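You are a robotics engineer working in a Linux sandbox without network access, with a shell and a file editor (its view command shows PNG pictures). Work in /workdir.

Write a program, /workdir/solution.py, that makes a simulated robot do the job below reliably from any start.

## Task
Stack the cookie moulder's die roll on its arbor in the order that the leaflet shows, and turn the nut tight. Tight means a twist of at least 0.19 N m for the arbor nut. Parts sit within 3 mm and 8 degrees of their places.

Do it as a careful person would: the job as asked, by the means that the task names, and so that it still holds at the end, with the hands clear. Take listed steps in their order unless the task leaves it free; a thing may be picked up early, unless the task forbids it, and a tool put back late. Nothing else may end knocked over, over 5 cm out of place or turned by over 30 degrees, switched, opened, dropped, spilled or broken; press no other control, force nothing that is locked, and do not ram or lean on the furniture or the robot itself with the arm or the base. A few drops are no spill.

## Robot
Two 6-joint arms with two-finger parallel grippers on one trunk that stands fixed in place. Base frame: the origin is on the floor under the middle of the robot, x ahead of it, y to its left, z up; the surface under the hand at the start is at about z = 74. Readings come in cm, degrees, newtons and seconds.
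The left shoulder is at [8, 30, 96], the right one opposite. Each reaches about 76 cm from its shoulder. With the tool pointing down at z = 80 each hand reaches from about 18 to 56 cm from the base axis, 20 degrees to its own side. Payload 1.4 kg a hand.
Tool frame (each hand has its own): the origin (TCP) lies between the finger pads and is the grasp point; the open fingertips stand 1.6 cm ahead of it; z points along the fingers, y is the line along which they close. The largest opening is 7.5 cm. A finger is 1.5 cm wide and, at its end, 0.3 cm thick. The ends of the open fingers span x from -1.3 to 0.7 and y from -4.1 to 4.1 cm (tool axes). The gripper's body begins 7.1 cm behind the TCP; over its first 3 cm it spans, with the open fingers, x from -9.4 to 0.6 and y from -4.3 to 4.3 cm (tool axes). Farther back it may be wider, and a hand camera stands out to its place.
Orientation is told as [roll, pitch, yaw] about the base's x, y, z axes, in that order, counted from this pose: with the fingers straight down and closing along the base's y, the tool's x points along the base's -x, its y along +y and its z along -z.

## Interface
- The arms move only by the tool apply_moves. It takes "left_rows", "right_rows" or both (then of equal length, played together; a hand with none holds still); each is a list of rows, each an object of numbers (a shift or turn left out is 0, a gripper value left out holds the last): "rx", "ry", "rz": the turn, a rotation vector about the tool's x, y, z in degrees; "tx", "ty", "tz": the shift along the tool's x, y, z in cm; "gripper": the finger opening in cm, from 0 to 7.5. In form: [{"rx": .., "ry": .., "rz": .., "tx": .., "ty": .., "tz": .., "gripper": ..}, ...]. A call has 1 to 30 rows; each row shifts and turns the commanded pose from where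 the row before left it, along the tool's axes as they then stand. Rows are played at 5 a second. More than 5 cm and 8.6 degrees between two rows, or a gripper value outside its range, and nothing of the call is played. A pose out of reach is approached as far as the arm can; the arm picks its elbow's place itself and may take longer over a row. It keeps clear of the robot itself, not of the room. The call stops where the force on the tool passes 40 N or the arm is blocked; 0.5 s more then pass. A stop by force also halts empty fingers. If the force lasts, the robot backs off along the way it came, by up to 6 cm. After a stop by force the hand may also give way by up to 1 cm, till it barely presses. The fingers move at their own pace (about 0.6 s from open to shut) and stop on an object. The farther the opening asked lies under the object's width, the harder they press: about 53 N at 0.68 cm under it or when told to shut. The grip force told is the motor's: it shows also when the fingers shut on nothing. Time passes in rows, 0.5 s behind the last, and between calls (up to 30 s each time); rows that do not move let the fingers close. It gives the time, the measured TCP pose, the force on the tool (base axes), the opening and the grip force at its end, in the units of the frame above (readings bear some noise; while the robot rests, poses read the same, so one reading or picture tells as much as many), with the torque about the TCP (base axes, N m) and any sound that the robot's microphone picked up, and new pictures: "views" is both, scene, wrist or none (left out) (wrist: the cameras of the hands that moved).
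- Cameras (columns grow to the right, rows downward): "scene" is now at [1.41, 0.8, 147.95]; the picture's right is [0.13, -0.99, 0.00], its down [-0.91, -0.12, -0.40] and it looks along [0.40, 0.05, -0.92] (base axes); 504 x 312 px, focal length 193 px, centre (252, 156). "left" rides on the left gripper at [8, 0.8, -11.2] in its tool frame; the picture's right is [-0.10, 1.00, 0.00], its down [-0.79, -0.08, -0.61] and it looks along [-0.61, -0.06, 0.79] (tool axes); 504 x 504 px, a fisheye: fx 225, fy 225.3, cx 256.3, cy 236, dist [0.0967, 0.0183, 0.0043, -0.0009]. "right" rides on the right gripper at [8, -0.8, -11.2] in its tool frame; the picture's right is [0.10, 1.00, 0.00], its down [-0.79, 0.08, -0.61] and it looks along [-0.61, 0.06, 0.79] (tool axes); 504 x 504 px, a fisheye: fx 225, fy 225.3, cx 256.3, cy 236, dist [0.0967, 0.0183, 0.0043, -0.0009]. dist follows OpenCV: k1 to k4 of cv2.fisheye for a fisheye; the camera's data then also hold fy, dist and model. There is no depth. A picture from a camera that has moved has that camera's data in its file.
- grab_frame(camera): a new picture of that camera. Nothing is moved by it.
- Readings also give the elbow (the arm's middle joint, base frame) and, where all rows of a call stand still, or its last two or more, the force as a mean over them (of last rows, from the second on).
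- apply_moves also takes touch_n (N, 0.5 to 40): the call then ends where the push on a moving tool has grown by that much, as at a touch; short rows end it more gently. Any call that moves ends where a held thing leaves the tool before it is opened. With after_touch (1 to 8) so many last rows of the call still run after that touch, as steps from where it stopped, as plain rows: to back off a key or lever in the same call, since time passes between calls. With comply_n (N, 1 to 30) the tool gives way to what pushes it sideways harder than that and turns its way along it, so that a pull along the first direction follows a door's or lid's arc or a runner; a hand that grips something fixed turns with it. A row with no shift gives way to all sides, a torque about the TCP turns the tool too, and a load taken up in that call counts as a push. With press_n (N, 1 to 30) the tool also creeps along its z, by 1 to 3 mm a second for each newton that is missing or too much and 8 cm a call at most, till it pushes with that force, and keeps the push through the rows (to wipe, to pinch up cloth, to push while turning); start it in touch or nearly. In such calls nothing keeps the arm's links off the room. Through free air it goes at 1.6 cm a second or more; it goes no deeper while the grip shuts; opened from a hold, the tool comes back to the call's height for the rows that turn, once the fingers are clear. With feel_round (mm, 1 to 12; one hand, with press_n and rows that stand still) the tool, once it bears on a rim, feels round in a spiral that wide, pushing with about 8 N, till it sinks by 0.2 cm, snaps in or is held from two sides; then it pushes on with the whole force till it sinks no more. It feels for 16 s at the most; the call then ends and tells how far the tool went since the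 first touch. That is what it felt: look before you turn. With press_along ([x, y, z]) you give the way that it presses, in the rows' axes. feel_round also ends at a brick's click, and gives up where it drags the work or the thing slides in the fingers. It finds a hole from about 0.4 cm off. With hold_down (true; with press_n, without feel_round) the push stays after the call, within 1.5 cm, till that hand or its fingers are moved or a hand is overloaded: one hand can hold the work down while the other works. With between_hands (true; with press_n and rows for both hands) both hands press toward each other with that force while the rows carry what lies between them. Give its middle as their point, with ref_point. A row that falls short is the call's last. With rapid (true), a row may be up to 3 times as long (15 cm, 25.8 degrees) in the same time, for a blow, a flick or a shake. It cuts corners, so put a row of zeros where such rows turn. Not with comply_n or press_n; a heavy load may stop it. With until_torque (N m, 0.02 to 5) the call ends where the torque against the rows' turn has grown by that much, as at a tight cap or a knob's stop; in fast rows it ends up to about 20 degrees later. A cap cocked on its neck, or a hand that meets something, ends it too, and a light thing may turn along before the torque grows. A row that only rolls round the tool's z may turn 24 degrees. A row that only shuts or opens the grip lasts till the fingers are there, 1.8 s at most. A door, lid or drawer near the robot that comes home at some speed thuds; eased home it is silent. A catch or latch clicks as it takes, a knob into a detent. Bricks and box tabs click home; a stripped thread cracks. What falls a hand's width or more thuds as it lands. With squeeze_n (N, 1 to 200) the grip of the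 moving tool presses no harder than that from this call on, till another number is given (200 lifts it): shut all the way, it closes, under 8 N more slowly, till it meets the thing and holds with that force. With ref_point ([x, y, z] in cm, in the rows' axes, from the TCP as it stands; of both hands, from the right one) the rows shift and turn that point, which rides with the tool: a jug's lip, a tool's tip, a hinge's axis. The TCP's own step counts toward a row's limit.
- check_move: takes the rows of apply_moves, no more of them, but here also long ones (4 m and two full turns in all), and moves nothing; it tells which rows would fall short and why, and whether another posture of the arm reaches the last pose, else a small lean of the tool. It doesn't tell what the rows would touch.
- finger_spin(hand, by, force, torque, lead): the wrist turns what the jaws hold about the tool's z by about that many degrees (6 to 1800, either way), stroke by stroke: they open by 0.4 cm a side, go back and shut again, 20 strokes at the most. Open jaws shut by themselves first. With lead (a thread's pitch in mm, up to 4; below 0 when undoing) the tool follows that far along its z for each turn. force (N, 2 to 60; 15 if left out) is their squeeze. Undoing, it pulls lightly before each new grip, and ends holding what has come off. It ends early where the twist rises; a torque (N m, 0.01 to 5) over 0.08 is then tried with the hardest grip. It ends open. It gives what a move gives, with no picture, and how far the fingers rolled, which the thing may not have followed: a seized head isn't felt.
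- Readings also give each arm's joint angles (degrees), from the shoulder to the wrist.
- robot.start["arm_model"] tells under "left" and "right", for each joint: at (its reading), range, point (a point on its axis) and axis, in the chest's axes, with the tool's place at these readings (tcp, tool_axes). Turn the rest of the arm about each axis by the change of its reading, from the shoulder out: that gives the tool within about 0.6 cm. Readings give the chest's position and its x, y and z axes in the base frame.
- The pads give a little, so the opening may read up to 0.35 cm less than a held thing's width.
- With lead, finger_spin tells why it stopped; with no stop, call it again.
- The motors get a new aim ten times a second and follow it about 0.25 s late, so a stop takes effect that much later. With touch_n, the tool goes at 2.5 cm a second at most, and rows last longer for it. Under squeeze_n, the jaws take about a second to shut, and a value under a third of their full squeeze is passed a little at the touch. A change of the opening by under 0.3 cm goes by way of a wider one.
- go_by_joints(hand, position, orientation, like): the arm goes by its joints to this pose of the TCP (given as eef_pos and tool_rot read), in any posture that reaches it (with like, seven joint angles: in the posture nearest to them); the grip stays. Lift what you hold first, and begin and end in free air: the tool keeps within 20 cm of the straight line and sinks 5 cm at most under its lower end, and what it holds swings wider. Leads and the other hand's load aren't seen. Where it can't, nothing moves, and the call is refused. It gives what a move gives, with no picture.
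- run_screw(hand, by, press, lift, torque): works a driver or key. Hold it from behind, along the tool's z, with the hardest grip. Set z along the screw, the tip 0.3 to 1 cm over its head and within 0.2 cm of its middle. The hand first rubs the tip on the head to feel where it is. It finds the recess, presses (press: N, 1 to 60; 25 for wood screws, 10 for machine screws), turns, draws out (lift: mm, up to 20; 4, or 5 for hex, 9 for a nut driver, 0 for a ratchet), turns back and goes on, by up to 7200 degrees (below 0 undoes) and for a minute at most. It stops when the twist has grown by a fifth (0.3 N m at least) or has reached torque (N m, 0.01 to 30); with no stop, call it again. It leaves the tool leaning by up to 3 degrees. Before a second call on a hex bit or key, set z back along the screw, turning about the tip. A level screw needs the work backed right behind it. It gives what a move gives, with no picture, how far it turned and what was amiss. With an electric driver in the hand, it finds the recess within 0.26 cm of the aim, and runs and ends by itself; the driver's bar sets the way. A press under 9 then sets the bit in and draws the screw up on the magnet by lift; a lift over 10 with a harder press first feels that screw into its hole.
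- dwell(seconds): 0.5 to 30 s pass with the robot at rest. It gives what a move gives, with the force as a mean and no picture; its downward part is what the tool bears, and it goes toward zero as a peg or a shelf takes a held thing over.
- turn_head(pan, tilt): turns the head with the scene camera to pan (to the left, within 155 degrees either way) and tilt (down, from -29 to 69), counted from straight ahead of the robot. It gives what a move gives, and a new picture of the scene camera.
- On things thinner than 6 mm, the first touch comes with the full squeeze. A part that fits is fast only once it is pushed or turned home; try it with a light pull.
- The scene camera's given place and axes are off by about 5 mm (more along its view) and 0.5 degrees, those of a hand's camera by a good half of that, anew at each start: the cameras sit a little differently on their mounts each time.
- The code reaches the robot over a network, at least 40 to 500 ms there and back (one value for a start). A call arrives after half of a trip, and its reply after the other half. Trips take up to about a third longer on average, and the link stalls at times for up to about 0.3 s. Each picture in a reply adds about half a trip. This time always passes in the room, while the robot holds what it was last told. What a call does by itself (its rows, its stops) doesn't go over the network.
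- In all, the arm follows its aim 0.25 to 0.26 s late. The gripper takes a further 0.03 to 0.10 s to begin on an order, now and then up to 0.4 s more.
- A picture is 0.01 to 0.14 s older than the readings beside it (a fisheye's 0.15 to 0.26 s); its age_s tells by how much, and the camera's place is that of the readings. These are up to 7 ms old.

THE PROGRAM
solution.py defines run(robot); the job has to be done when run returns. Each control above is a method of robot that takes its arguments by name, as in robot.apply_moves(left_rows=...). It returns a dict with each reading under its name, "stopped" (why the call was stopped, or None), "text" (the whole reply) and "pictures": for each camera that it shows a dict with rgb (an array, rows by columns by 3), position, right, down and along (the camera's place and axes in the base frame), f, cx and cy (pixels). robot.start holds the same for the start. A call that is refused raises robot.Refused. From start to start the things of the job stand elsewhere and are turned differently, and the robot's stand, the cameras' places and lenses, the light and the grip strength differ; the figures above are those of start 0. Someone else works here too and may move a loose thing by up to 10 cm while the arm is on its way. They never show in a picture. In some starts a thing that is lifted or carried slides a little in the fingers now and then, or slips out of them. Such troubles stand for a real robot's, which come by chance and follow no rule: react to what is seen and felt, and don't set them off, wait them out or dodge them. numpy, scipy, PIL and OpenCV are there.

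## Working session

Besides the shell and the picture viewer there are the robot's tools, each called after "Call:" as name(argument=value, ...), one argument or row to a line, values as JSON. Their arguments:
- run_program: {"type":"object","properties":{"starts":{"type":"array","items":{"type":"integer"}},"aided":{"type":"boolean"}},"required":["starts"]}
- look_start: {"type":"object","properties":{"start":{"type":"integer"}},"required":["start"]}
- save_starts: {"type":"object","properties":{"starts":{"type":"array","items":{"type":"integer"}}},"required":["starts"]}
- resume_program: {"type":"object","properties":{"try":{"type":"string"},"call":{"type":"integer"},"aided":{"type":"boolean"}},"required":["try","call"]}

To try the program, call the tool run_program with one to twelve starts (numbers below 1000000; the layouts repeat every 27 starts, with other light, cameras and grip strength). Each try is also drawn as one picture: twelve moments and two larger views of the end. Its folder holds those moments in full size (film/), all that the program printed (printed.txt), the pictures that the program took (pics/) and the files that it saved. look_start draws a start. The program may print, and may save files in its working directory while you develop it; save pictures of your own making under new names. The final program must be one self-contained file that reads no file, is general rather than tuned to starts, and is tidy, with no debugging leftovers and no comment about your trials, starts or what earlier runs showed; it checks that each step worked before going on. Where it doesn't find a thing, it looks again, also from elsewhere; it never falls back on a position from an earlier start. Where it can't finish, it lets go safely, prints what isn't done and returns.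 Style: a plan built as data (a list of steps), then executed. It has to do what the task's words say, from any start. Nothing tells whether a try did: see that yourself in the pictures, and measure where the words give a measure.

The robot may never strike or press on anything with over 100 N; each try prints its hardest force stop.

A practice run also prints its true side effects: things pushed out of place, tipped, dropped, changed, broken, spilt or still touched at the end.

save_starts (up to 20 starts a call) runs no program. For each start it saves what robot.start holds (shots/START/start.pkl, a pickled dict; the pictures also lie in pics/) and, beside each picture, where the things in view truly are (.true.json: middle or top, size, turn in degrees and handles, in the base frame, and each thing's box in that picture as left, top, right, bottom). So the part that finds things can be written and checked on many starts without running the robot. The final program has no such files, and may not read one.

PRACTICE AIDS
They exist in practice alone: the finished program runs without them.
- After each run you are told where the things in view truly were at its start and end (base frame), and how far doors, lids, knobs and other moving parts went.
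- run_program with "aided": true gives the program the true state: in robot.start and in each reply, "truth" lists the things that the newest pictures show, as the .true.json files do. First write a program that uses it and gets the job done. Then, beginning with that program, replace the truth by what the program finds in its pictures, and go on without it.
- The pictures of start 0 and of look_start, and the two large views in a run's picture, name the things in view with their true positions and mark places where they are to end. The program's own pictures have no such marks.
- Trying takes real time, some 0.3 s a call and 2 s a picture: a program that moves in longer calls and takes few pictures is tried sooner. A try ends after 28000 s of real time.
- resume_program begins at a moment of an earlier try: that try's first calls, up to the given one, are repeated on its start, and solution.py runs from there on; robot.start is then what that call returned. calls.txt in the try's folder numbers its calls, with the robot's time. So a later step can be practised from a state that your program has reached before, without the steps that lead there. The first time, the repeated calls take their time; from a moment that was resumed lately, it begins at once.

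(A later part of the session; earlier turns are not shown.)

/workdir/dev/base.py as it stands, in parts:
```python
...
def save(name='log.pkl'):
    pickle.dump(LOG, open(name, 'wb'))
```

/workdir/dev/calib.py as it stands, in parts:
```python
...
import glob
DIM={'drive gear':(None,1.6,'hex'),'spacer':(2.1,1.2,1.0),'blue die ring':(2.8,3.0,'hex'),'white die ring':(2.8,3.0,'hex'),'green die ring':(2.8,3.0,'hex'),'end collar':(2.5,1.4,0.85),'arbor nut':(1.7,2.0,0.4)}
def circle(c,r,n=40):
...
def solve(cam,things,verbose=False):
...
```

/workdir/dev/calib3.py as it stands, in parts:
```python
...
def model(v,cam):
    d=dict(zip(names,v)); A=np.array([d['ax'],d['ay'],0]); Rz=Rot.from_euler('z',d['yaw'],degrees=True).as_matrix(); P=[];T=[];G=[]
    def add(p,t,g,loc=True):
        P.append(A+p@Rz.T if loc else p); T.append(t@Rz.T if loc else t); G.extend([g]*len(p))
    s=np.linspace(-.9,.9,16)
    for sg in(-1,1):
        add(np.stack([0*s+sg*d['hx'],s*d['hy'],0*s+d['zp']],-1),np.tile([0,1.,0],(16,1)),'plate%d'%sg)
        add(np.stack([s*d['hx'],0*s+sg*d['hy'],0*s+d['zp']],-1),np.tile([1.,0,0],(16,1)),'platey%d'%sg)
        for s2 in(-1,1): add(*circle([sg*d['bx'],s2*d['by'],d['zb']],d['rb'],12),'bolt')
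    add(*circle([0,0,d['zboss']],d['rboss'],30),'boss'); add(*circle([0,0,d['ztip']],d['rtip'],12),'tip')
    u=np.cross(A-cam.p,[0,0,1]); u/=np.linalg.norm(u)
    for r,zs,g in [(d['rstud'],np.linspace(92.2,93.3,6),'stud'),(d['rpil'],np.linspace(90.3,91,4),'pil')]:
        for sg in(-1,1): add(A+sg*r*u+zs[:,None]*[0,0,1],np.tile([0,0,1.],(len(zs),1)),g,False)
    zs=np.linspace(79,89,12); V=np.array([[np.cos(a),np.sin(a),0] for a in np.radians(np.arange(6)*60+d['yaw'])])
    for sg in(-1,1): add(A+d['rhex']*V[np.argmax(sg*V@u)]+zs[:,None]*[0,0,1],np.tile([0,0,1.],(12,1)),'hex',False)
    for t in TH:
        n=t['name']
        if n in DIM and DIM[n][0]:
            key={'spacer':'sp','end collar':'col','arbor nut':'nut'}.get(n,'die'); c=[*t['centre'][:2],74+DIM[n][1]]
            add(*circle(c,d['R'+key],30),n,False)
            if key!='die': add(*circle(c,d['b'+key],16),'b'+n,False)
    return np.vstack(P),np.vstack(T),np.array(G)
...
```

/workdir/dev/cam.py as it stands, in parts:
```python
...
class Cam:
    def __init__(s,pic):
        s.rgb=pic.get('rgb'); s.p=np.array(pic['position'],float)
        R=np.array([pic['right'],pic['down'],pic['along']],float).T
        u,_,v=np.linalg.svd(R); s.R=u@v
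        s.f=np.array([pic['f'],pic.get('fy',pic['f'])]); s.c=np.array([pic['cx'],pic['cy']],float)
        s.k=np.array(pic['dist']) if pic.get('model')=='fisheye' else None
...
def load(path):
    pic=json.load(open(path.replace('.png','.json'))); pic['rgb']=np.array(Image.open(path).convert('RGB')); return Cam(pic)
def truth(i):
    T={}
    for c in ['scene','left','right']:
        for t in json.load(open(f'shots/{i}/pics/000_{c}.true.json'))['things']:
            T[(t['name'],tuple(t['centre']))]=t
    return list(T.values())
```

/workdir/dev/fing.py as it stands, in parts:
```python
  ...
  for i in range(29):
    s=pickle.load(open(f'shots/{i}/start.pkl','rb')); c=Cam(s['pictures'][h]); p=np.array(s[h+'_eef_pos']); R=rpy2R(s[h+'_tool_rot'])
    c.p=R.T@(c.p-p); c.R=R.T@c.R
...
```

View /workdir/v/a.png

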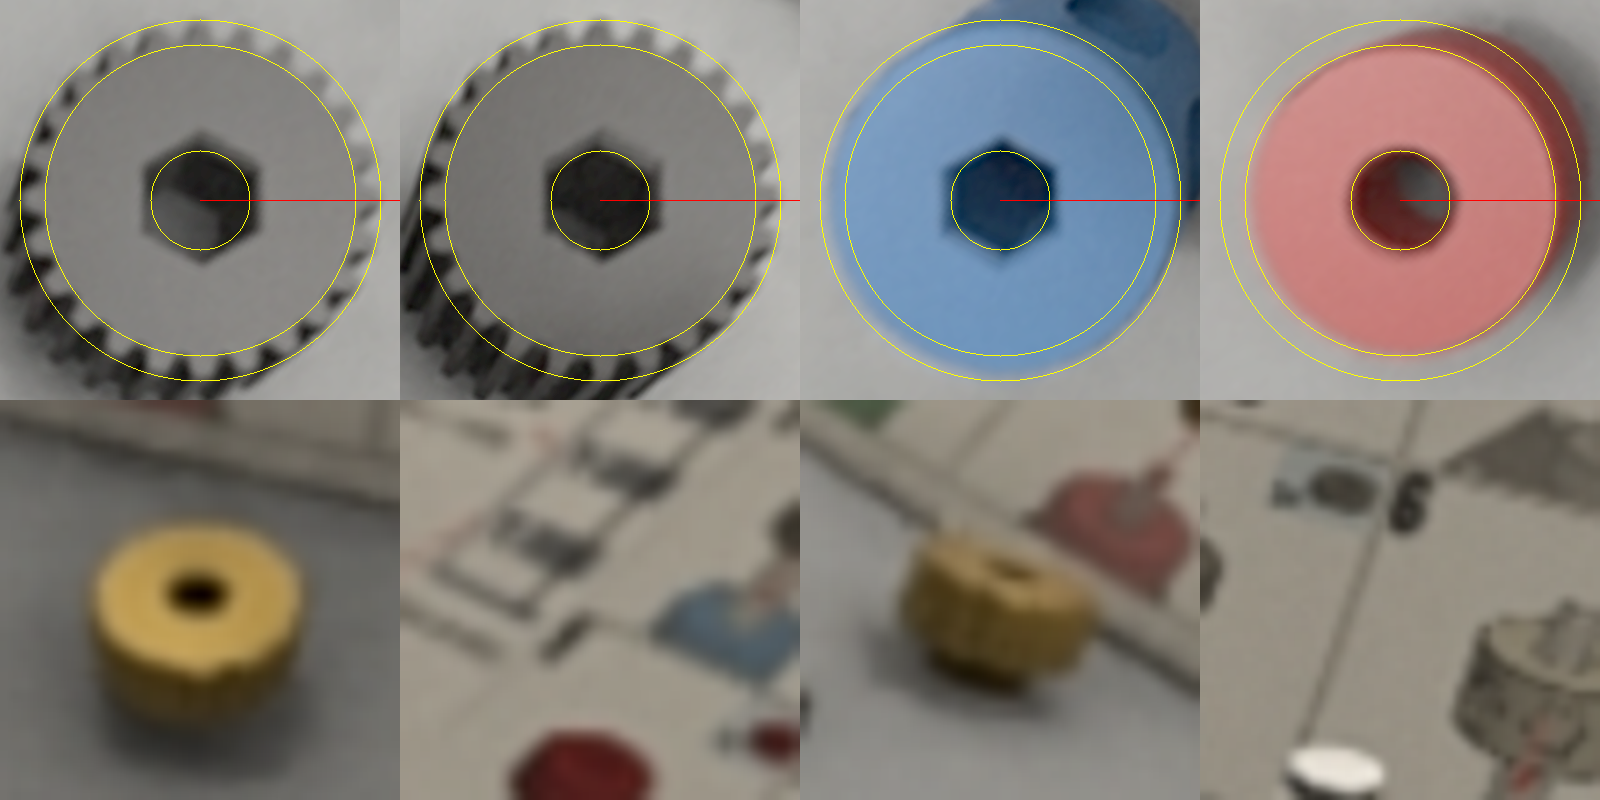

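```bash
cd /workdir; mkdir -p src; cat > src/10_geometry.py <<'EOF'
"""Stack the cookie moulder's die roll on its arbor and turn the nut tight.

Lengths are in cm, angles in degrees, poses are 4 x 4 matrices in the base frame.
"""
import math
from collections import namedtuple

import cv2
import numpy as np
from scipy.ndimage import maximum_filter
from scipy.spatial.transform import Rotation

# ---------------------------------------------------------------- the kit and the plan

# `under` is the height at which the full radius begins, `bore` a radius (to the flats if hexed).
Part = namedtuple("Part", "name radius height under bore hexed")
GEAR = Part("drive gear", 2.9, 1.6, 0.0, 0.9, True)
SPACER = Part("spacer", 2.06, 1.2, 0.0, 1.0, False)
BLUE = Part("blue die ring", 2.79, 3.0, 0.0, 0.88, True)
WHITE = Part("white die ring", 2.79, 3.0, 0.0, 0.88, True)
GREEN = Part("green die ring", 2.79, 3.0, 0.0, 0.88, True)
COLLAR = Part("end collar", 2.48, 1.4, 0.0, 0.82, False)
NUT = Part("arbor nut", 1.65, 2.0, 0.6, 0.45, False)

# The arbor, in heights over its foot. The shaft's corners point along the plate's x.
PLATE_HALF, PLATE_TOP = (3.83, 4.33), 0.62
BOLT_HALF, BOLT_TOP, BOLT_RADIUS = (3.0, 3.5), 1.1, 0.48
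BOSS_RADIUS, BOSS_TOP = 1.96, 2.05
SHAFT_RADIUS, SHAFT_TOP = 0.87, 15.6
STUD_RADIUS, STUD_TOP = 0.39, 19.5
BENCH_Z = 74.0

# ---------------------------------------------------------------- poses

X, Y, Z = np.eye(3)
FINGERS_DOWN = np.diag([-1.0, 1.0, -1.0, 1.0])


def shift(offset):
    """The pose (or stack of poses) that only shifts."""
    offset = np.asarray(offset, float)
    pose = np.tile(np.eye(4), offset.shape[:-1] + (1, 1))
    pose[..., :3, 3] = offset
    return pose


def turn(vector):
    """The pose (or stack of poses) that only turns, by a rotation vector."""
    vector = np.asarray(vector, float)
    pose = np.tile(np.eye(4), vector.shape[:-1] + (1, 1))
    matrices = Rotation.from_rotvec(vector.reshape(-1, 3), degrees=True).as_matrix()
    pose[..., :3, :3] = matrices.reshape(vector.shape[:-1] + (3, 3))
    return pose


def turn_about(point, vector):
    return shift(point) @ turn(vector) @ shift(-np.asarray(point, float))


def turn_of(pose):
    return Rotation.from_matrix(pose[:3, :3]).as_rotvec(degrees=True)


def inverse(pose):
    return np.linalg.inv(pose)


def carry(pose, points):
    """Points of a pose's own frame, told in the outer frame."""
    return np.asarray(points, float) @ np.swapaxes(pose[..., :3, :3], -1, -2) + (
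        pose[..., None, :3, 3] if pose.ndim > 2 else pose[:3, 3])


def length(vector):
    return np.linalg.norm(vector, axis=-1)


def unit(vector):
    return vector / np.maximum(length(vector), 1e-9)[..., None]


def heading(vector):
    return math.degrees(math.atan2(vector[1], vector[0]))


def wrap(angle, period=360.0):
    return (angle + period / 2) % period - period / 2


def lean(pose):
    """The angle between a pose's z and the vertical."""
    return math.degrees(math.acos(np.clip(pose[2, 2], -1, 1)))


def span(reach, step):
    count = int(round(reach / step))
    return np.arange(-count, count + 1) * step


def grid(*axes):
    return np.stack(np.meshgrid(*axes, indexing="ij"), -1).reshape(-1, len(axes))


def standing(x, y, yaw=0.0):
    """The pose of a thing that stands on the bench."""
    return shift([x, y, BENCH_Z]) @ turn(yaw * Z)


EOF
cat > src/20_pictures.py <<'EOF'
# ---------------------------------------------------------------- pictures and outlines

# Points on a thing's edges. Seen along `ahead`, the thing lies to the left; `lit` is +1 where it is
# the brighter side, -1 where it is the darker one and 0 where either may be.
Outline = namedtuple("Outline", "points ahead lit weight")
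Fit = namedtuple("Fit", "pose found")


def joined(outlines):
    return Outline(*(np.concatenate(field) for field in zip(*outlines)))


def only(outline, keep):
    return Outline(*(field[keep] for field in outline))


def polyline(corners, per_side, lit=0, weight=1.0):
    corners = np.asarray(corners, float)
    sides = np.diff(corners, axis=0)
    along = (np.arange(per_side) + 0.5) / per_side
    points = (corners[:-1, None] + along[:, None] * sides[:, None]).reshape(-1, 3)
    count = len(points)
    return Outline(points, np.repeat(unit(sides), per_side, 0), np.full(count, lit), np.full(count, weight))


def corners_round(radii, angles, z):
    angles = np.radians(angles)
    return np.stack([radii * np.cos(angles), radii * np.sin(angles), np.full(len(angles), z)], -1)


def circle(radius, z, count, lit=0, weight=1.0, centre=(0, 0, 0)):
    corners = corners_round(radius / math.cos(math.pi / count), np.linspace(0, 360, count + 1), z)
    return polyline(corners + centre, 1, lit, weight)


def flanks(radius, low, high, eye, count, weight=1.0):
    """The two sides of an upright cylinder, as the eye sees them."""
    out = math.degrees(math.acos(min(radius / max(length(eye[:2]), 1e-6), 1.0)))
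    sides = []
    for angle, heights in ((heading(eye) + out, (low, high)), (heading(eye) - out, (high, low))):
        sides.append(polyline([corners_round(radius, [angle], z)[0] for z in heights], count, 0, weight))
    return joined(sides)


def facing(outline, eye):
    """The stretch of a level outline that lies on the eye's side."""
    return only(outline, np.sum(np.cross(outline.ahead, Z) * (eye - outline.points), -1) > 0)


def unhidden(outline, eye, cylinders):
    """What the upright cylinders (radius, low, high) on the z axis leave to be seen."""
    sight = eye - outline.points
    keep = np.ones(len(sight), bool)
    for radius, low, high in cylinders:
        enter, leave = ((z - outline.points[:, 2]) / sight[:, 2] for z in (low, high))
        nearest = -np.sum(outline.points[:, :2] * sight[:, :2], -1) / np.sum(sight[:, :2] ** 2, -1)
        nearest = np.clip(nearest, np.maximum(enter, 0), np.maximum(leave, 0))
        distance = length((outline.points + nearest[:, None] * sight)[:, :2])
        keep &= (leave < 0.005) | (distance > radius + 0.12)
    return only(outline, keep)


def part_outline(part, eye, turned=True):
    """A part's edges; with `turned` false, only what doesn't depend on how it is turned."""
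    dark = 0 if part is SPACER else -1
    if part.hexed and turned:
        corners = corners_round(part.bore / math.cos(math.pi / 6), np.arange(30, 391, 60), part.height)
        bore = polyline(corners, 4, dark)
    else:
        bore = circle(part.bore * (1.05 if part.hexed else 1), part.height, 20, dark)
    if part is GEAR and turned:
        angles = (np.arange(25)[:, None] * 15 + [-4.2, -2.2, 2.2, 4.2]).ravel()[:97]
        teeth = polyline(corners_round(np.resize([2.56, 2.9, 2.9, 2.56], 97), angles, part.height), 1, 0, 0.6)
        return joined([bore, teeth])
    radius = 2.75 if part is GEAR else part.radius
    return joined([bore, circle(radius, part.height, 48),
                   facing(circle(radius, part.under, 28, 0, 0.4), eye),
                   flanks(part.radius, part.under, part.height, eye, 3, 0.5)])


def stack_cylinders(stack):
    """The arbor and the parts on it as (radius, low, high)."""
    cylinders = [(BOSS_RADIUS, PLATE_TOP, BOSS_TOP), (SHAFT_RADIUS, BOSS_TOP, STUD_TOP - 2)]
    for count, part in enumerate(stack):
        cylinders.append((part.radius, seat(stack[:count]), seat(stack[:count + 1])))
    return cylinders


def seat(stack):
    """The height over the arbor's foot at which the next part comes to sit."""
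    return BOSS_TOP + sum(part.height for part in stack)


def foot_outline(eye, stack):
    corners = np.array([(1, 1), (-1, 1), (-1, -1), (1, -1), (1, 1)])
    pieces = [polyline(np.c_[corners * PLATE_HALF, np.full(5, PLATE_TOP)], 10, 0, 0.4)]
    pieces += [circle(BOLT_RADIUS, BOLT_TOP, 10, 1, 1.0, (x, y, 0)) for x, y in corners[:4] * BOLT_HALF]
    if not stack:
        pieces.append(circle(BOSS_RADIUS, BOSS_TOP, 20, 1, 0.6))
    return unhidden(joined(pieces), eye, stack_cylinders(stack))


def top_outline(eye, stack):
    pieces = [circle(STUD_RADIUS, STUD_TOP, 14, 1, 1.5), flanks(STUD_RADIUS, STUD_TOP - 1.8, STUD_TOP, eye, 4, 0.4)]
    for count, part in enumerate(stack):
        if part not in (GEAR, SPACER, NUT) and count >= len(stack) - 2:
            rim = circle(part.radius, seat(stack[:count + 1]), 40, 0, 0.8)
            pieces.append(unhidden(rim, eye, stack_cylinders(stack) + [(STUD_RADIUS, SHAFT_TOP, STUD_TOP)]))
    return joined(pieces)


def finger_outline(opening):
    """The two fingers' edges in the tool frame, as the hand's camera sees them."""
    edge = np.array([(0.6, 1.65, -3.3), (0.6, 0.75, -1), (0.6, 0.5, 0), (0.6, 0.35, 1.2), (0.6, 0.15, 1.45),
                     (-0.1, 0, 1.5), (-0.8, 0, 1), (-1.55, 0, 0), (-3.1, 0, -2)]) + opening / 2 * Y
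    return joined([polyline(edge, 4, -1), polyline((edge * [1, -1, 1])[::-1], 4, -1)])


class Picture:
    """A camera's picture and the means to lay outlines over it."""

    def __init__(self, shot, pose=None):
        if pose is None:
            pose = shift(shot["position"])
            axes = np.array([shot["right"], shot["down"], shot["along"]]).T
            pose[:3, :3] = Rotation.from_matrix(axes).as_matrix()
        self.pose = pose
        self.focal = np.array([shot["f"], shot.get("fy", shot["f"])])
        self.centre = np.array([shot["cx"], shot["cy"]], float)
        self.bend = shot["dist"] if shot.get("model") == "fisheye" else None
        self.rgb = cv2.GaussianBlur(np.asarray(shot["rgb"], np.float32), (0, 0), 0.5)
        self.clear = np.zeros(self.rgb.shape[:2], np.uint8)
        self.clear[2:-2, 2:-2] = 1
        if self.bend is not None:
            rows, columns = np.indices(self.clear.shape)
            self.clear[np.hypot(columns - self.centre[0], rows - self.centre[1]) > 1.2 * self.focal[0]] = 0
        self.slopes = {}

    def eye(self, pose):
        """Where the camera is in a thing's own frame."""
        return (inverse(pose) @ self.pose)[:3, 3]

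    def pixels(self, points):
        seen = (np.asarray(points, float) - self.pose[:3, 3]) @ self.pose[:3, :3]
        if self.bend is None:
            return seen[..., :2] / np.maximum(seen[..., 2:], 1e-3) * self.focal + self.centre
        off_axis = np.maximum(np.hypot(seen[..., 0], seen[..., 1]), 1e-9)
        angle = np.arctan2(off_axis, seen[..., 2])
        bent = angle * np.polyval([*self.bend[::-1], 1.0], angle ** 2)
        return seen[..., :2] * (bent / off_axis)[..., None] * self.focal + self.centre

    def hide(self, points):
        """Leave out what lies behind the hull of these points."""
        hull = cv2.convexHull(np.round(self.pixels(points)).astype(np.int32))
        cv2.fillConvexPoly(self.clear, hull, 0)
        cv2.polylines(self.clear, [hull], True, 0, 3)

    def cells(self, pixels):
        """Row and column of the nearest pixel."""
        return (np.clip(pixels[..., 1] + 0.5, 0, self.clear.shape[0] - 1).astype(int),
                np.clip(pixels[..., 0] + 0.5, 0, self.clear.shape[1] - 1).astype(int))

    def sees(self, points):
        return self.clear[self.cells(self.pixels(points))] > 0

    def sample(self, pixels):
        table = np.atleast_2d(pixels[..., 0]).astype(np.float32), np.atleast_2d(pixels[..., 1]).astype(np.float32)
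        found = cv2.remap(self.rgb, *table, cv2.INTER_LINEAR, borderMode=cv2.BORDER_REPLICATE)
        return found.reshape(pixels.shape[:-1] + (3,))

    def colours(self, points):
        return self.sample(self.pixels(points))

    def trace(self, outline, poses):
        """An outline's pixels, and the direction into the thing at each."""
        pixels = self.pixels(carry(poses, outline.points))
        ahead = unit(self.pixels(carry(poses, outline.points + 0.01 * outline.ahead)) - pixels)
        return pixels, ahead[..., ::-1] * [1, -1]

    def scores(self, outline, poses, blur):
        """For each pose, how well the outline runs along edges of the picture (at most 1)."""
        if blur not in self.slopes:
            smooth = np.log(cv2.GaussianBlur(self.rgb, (0, 0), blur) + 25)
            scale = (blur + 0.7) / 8 * self.clear[..., None]
            self.slopes[blur] = [cv2.Sobel(smooth, -1, *order) * scale for order in ((1, 0), (0, 1))]
        results = []
        for first in range(0, len(poses), 2000):
            pixels, inward = self.trace(outline, poses[first:first + 2000])
            right, down = (slope[self.cells(pixels)] for slope in self.slopes[blur])
            across = right * inward[..., :1] + down * inward[..., 1:]
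            along = right * inward[..., 1:] - down * inward[..., :1]
            rise = np.where(outline.lit == 0, length(across), outline.lit * across.sum(-1) / math.sqrt(3))
            results.append((np.tanh(rise / 0.2) - 0.7 * np.tanh(length(along) / 0.2)) @ outline.weight)
        return np.concatenate(results) / outline.weight.sum()

    def best(self, outline, poses, blur):
        return poses[np.argmax(self.scores(outline, poses, blur))]

    def edges(self, pixels, inward, lit, reach):
        """How far inward of each pixel the nearest good edge lies, and its contrast."""
        steps = span(reach + 1.5, 0.25)
        profile = self.sample(pixels[:, None] + steps[:, None] * inward[:, None])
        change, steps = profile[:, 6:] - profile[:, :-6], steps[3:-3]
        rise = np.where(lit[:, None] == 0, length(change), lit[:, None] * change.sum(-1) / math.sqrt(3))
        crest = (rise >= maximum_filter(rise, (1, 5))) & (np.abs(steps) <= reach) & (rise > 0)
        merit = crest * np.sqrt(np.abs(rise)) * np.exp(-0.5 * (steps / reach) ** 2)
        rows, peak = np.arange(len(rise)), np.argmax(merit, 1)
        height = np.where(crest[rows, peak], rise[rows, peak], 0)
        mass = np.maximum(rise - 0.6 * height[:, None], 0) * (np.abs(steps - steps[peak, None]) <= 1)
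        offset = mass @ steps / np.maximum(mass.sum(1), 1e-6)
        return offset, height / (profile[rows, peak + 3].mean(-1) + 25)

    def fit(self, outline_at, start, doubt, expected=None, reaches=(3, 2.5, 2, 1.5, 1.5, 1.2)):
        """Lay an outline onto the picture's edges.

        `doubt` tells how far the pose may turn about, and shift along, the axes of `expected`.
        """
        pose, expected = start, start if expected is None else expected
        nudges = np.array([turn(0.01 * axis) for axis in (X, Y, Z)] + [shift(0.01 * axis) for axis in (X, Y, Z)])
        stiffness = np.diag(1 / np.square(doubt, dtype=float))
        found = 0.0
        for reach in reaches:
            whole = outline_at(self.eye(pose))
            outline = only(whole, self.sees(carry(pose, whole.points)))
            if len(outline.points) < 0.35 * len(whole.points):
                return Fit(pose, 0.0)
            pixels, inward = self.trace(outline, pose)
            offset, contrast = self.edges(pixels, inward, outline.lit, reach)
            moves = self.pixels(carry(pose @ nudges, outline.points)) - pixels
            slope = np.sum(moves * inward, -1).T / 0.01
            trust = outline.weight * np.clip(contrast / 0.15, 0, 1) ** 2 / 0.5 ** 2
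            away = inverse(expected) @ pose
            away, step = np.r_[turn_of(away), away[:3, 3]], np.zeros(6)
            for _ in range(5):
                weight = trust / (1 + ((offset - slope @ step) / (0.3 * reach)) ** 2)
                step = np.linalg.solve(slope.T * weight @ slope + stiffness,
                                       slope.T * weight @ offset - stiffness @ away)
            pose = pose @ shift(step[3:]) @ turn(step[:3])
            found = np.average((np.abs(offset - slope @ step) < 0.8) & (contrast > 0.05), weights=outline.weight)
        return Fit(pose, found)


def fit_arbor(picture, expected, stack, rough):
    """The arbor's pose in a hand camera's picture; `rough` widens the search for a first look."""
    eye, foot = picture.pose[:3, 3], expected[:3, 3]
    sight = unit(foot - eye)
    across = unit(np.cross(sight, Z))
    axes = np.array([across, np.cross(sight, across), sight])
    swing, roll, stretch = (11, 9, 0.08) if rough else (3.5, 2.5, 0.03)
    turns = turn_about(eye, grid(span(swing, 0.5), span(swing, 0.5), span(roll, 3 if rough else 2.5)) @ axes)
    poses = np.concatenate([turns @ shift(k * (foot - eye)) @ expected for k in span(stretch, stretch)])
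    start = picture.best(foot_outline(picture.eye(expected), stack), poses, 1.6)
    doubt = (4, 4, 6, 2, 2, 2) if rough else (0.8, 0.8, 2, 1, 1, 1)
    start = picture.fit(lambda at: foot_outline(at, stack), start, doubt, expected).pose
    leans = start @ turn(grid(span(4 if rough else 2, 0.2), span(4 if rough else 2, 0.2), [0]))
    start = picture.best(top_outline(picture.eye(start), stack), leans, 1.2)
    pose = picture.fit(lambda at: joined([foot_outline(at, stack), top_outline(at, stack)]), start, doubt, expected).pose
    return Fit(pose, min(picture.fit(lambda at: piece(at, stack), pose, np.full(6, 1e-3), reaches=(1.2,)).found
                         for piece in (foot_outline, top_outline)))


def fit_part(picture, part, expected, offsets, doubt):
    """A part's pose in a hand camera's picture, sought at these offsets from the expected one."""
    plain = part_outline(part, picture.eye(expected), turned=False)
    start = picture.best(plain, expected @ offsets, 1.6)
    fit = picture.fit(lambda eye: part_outline(part, eye, turned=False), start, doubt, expected)
    if not part.hexed:
        return fit
    spins = turn(span(30, 1)[:, None] * Z)
    shifts = shift(grid(span(0.1, 0.05), span(0.1, 0.05), [0]))
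    spin, nudge = divmod(np.argmax(picture.scores(part_outline(part, picture.eye(fit.pose)),
                                                  (fit.pose @ shifts @ spins[:, None]).reshape(-1, 4, 4), 0.7)),
                         len(shifts))
    return picture.fit(lambda eye: part_outline(part, eye), fit.pose @ shifts[nudge] @ spins[spin],
                       (*doubt[:2], 10, *doubt[3:]), expected @ spins[spin], (1.5, 1.5, 1.2, 1.2))


def fit_fingers(picture, tool, opening):
    """Where the tool truly is before its own camera."""
    outline = finger_outline(opening)
    start = picture.best(outline, tool @ shift(grid(span(0.7, 0.1), span(0.7, 0.1), span(0.6, 0.2))), 1.2)
    return picture.fit(lambda eye: outline, start, (0.3, 0.3, 0.3, 0.3, 0.3, 0.3), tool)


def hide_hand(picture, tool, opening):
    finger = np.array([(0.6, 0.4, 1.5), (-0.8, 0, 1.1), (-0.1, 0, 1.55), (-6, 0, -6), (0.6, 2.6, -5.5), (0.6, 0, -7)])
    for side in (1, -1):
        picture.hide(carry(tool, (finger + opening / 2 * Y) * [1, side, 1]))
    picture.hide(carry(tool, grid([-9, 0.6], [-5, 0, 5], [-6.6, -16])))


EOF
cat > dev/tv.py <<'EOF'
import sys; sys.path.insert(0,'dev')
import glob,pickle,time,json
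from PIL import Image
exec(''.join(open(f).read() for f in sorted(glob.glob('src/[12]*.py'))))
np.set_printoptions(suppress=True,linewidth=170,precision=2)
def rd(r,h):
    T=shift(r[h+'_eef_pos']); T[:3,:3]=Rotation.from_euler('xyz',r[h+'_tool_rot'],degrees=True).as_matrix(); return T@FINGERS_DOWN
def draw(pic,items,centre=None,half=60,s=3):
    im=cv2.resize(np.clip(pic.rgb,0,255).astype(np.uint8),None,fx=s,fy=s,interpolation=cv2.INTER_CUBIC)
    for o,T in items:
        P=carry(T,o.points)
        for u,k in zip(pic.pixels(P),pic.sees(P)): cv2.circle(im,tuple(np.round(u*s+(s-1)/2).astype(int)),1,(255,0,255) if k else (0,255,255),-1)
    if centre is not None:
        u=np.clip(np.round(pic.pixels(centre)*s).astype(int),0,504*s); h=half*s; im=np.pad(im,((h,h),(h,h),(0,0)))[u[1]:u[1]+2*h,u[0]:u[0]+2*h]
    return np.ascontiguousarray(im[::-1,::-1]) if pic.bend is not None else im
def tile(ts,cols,out='v/a.png'):
    ts=list(ts)
    while len(ts)%cols: ts.append(ts[0]*0)
    Image.fromarray(np.vstack([np.hstack(ts[j:j+cols]) for j in range(0,len(ts),cols)])).save(out)
def label(im,t):
    cv2.putText(im,t,(3,14),0,.45,(0,0,0),3); cv2.putText(im,t,(3,14),0,.45,(255,255,0),1); return im
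PARTS={p.name:p for p in (GEAR,SPACER,BLUE,WHITE,GREEN,COLLAR,NUT)}
def truth(i):
    T={}
    for c in ['scene','left','right']:
        for t in json.load(open(f'shots/{i}/pics/000_{c}.true.json'))['things']:
            T[(t['name'],tuple(t['centre']))]=t
    return list(T.values())
EOF
cat > dev/t1.py <<'EOF'
exec(open('dev/tv.py').read())
for h in['left','right']:
    o=[]
    for i in range(29):
        s=pickle.load(open(f'shots/{i}/start.pkl','rb')); p=Picture(s['pictures'][h]); T=rd(s,h); f=fit_fingers(p,T,7.5); E=inverse(T)@f.pose; o.append(np.r_[turn_of(E),E[:3,3],f.found])
    o=np.array(o); print(h,o.mean(0),o.std(0),o[:,6].min(),o[0])
L=pickle.load(open('runs/005_start0/log.pkl','rb')); S=[]
for tag,r,c in L:
    if 'right_eef_pos' in r: last=r
    if 'right' in r['pictures']: S.append((r['pictures']['right'],rd(last,'right')))
tiles=[]
for shot,T in S[:8]:
    p=Picture(shot); t0=time.time(); ff=fit_fingers(p,T,7.5); hide_hand(p,ff.pose,7.5); A=standing(47,-14)
    f=fit_arbor(p,A,[],True); E=inverse(T)@A@inverse(f.pose)@T
    print(turn_of(E),(A@inverse(f.pose)@T)[:3,3]-T[:3,3],'%.2f'%f.found,'fing',(inverse(T)@ff.pose)[:3,3],'%.2f'%ff.found,'%.1fs'%(time.time()-t0))
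    eye=p.eye(f.pose); tiles.append(draw(p,[(foot_outline(eye,[]),f.pose),(top_outline(eye,[]),f.pose),(finger_outline(7.5),ff.pose)],carry(f.pose,[0,0,14]),100,2))
tile(tiles,4)
EOF
python3 dev/t1.py
```

```text
left [ 0.03  0.23 -0.03 -0.02 -0.05  0.06  0.89] [0.08 0.04 0.09 0.2  0.15 0.22 0.05] 0.78125 [-0.08  0.12 -0.06  0.13  0.03  0.02  0.97]
right [ 0.08  0.24 -0.03  0.01 -0.09  0.22  0.91] [0.08 0.06 0.08 0.24 0.23 0.22 0.04] 0.78125 [ 0.13  0.26 -0.08  0.4  -0.47  0.29  0.95]
[ 2.18 -2.38 -4.63] [0.05 0.84 0.77] 0.97 fing [ 0.37 -0.48  0.29] 0.95 1.8s
[ 2.07 -2.36 -4.74] [0.09 0.87 0.78] 0.97 fing [ 0.36 -0.52  0.25] 0.94 1.8s
[ 2.59 -2.71 -4.52] [0.05 0.98 0.59] 0.87 fing [ 0.36 -0.46  0.31] 0.92 1.7s
[ 3.12  0.53 -5.64] [-0.2   0.96  0.56] 0.93 fing [ 0.32 -0.48  0.32] 0.89 1.6s
[-0.44 -3.72 -4.  ] [0.2  0.81 0.86] 0.73 fing [ 0.38 -0.54  0.22] 0.88 1.7s
[ 2.11 -2.44 -4.76] [-0.2   1.    1.07] 0.95 fing [ 0.38 -0.51  0.22] 0.88 1.7s
[ 2.22 -2.43 -4.99] [0.04 1.05 0.8 ] 0.94 fing [ 0.36 -0.48  0.22] 0.86 1.7s
[ 2.32 -2.46 -4.85] [-0.03  1.07  0.78] 0.97 fing [ 0.35 -0.47  0.3 ] 0.94 1.7s
```

View /workdir/v/a.png

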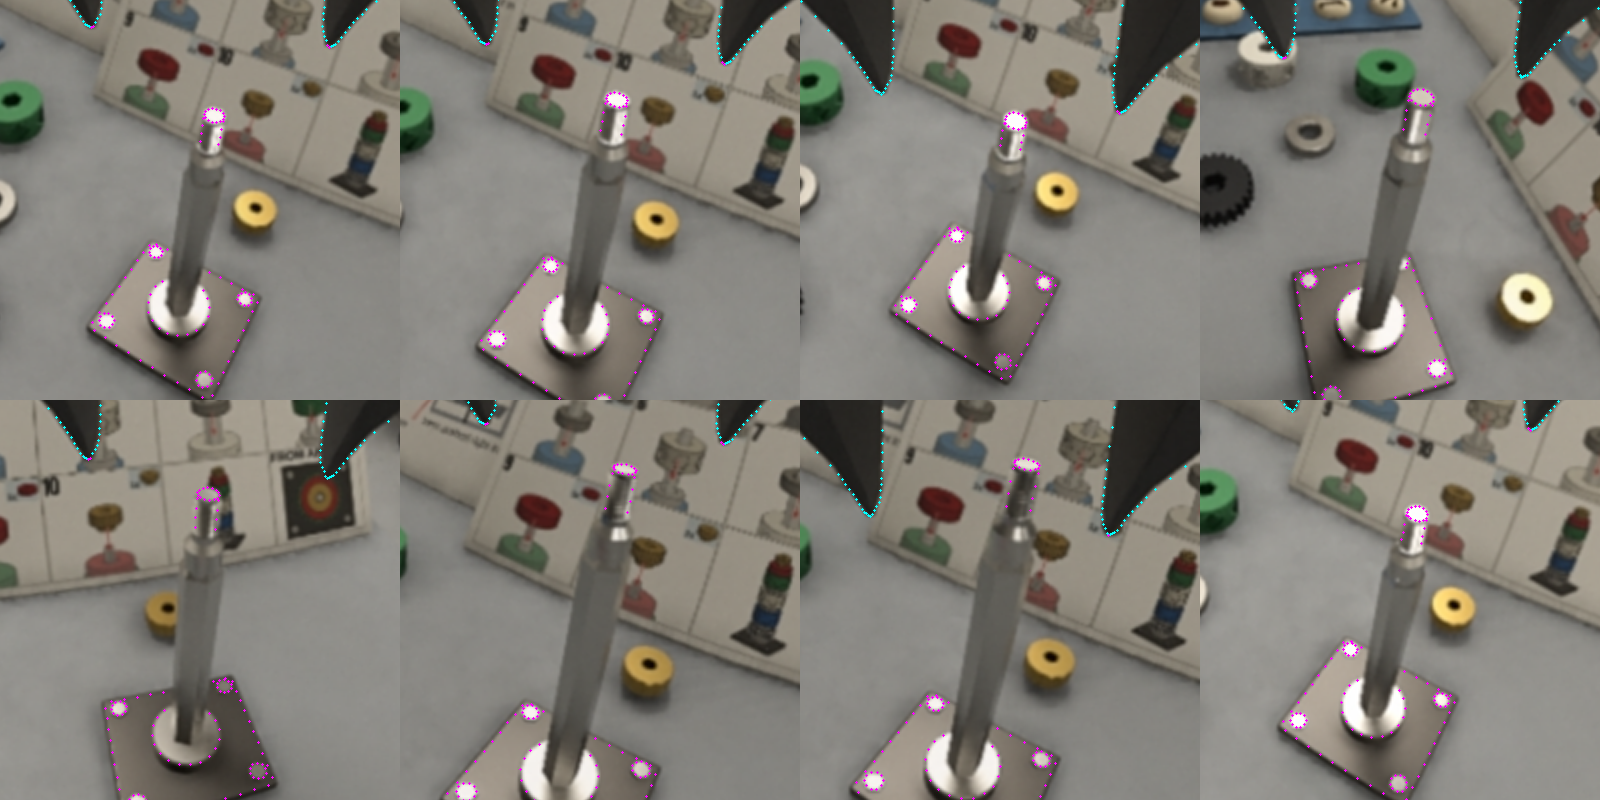

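```bash
cd /workdir; cat > dev/t2.py <<'EOF'
exec(open('dev/tv.py').read())
order=['drive gear','spacer','white die ring','arbor nut','end collar','green die ring','blue die ring']
cols=[];feat={}
for i in list(range(29))+[54]:
    s=pickle.load(open(f'shots/{i}/start.pkl','rb')); p=Picture(s['pictures']['scene']); col=[]
    for t in sorted([t for t in truth(i) if t['name'] in PARTS],key=lambda t:order.index(t['name'])):
        g=grid(-span(5,.2),-span(5,.2),[0]).reshape(51,51,3)+[*t['centre'][:2],t['foot_top_z'][1]]
        col.append(np.clip(p.colours(g),0,255).astype(np.uint8))
    cols.append(np.vstack(col))
im=np.hstack(cols); Image.fromarray(np.vstack([cv2.resize(im[:,k:k+765],None,fx=2,fy=2,interpolation=cv2.INTER_CUBIC)[:612] for k in(0,765)])).save('v/a.png')
EOF
python3 dev/t2.py
```

```text
(no output)
```

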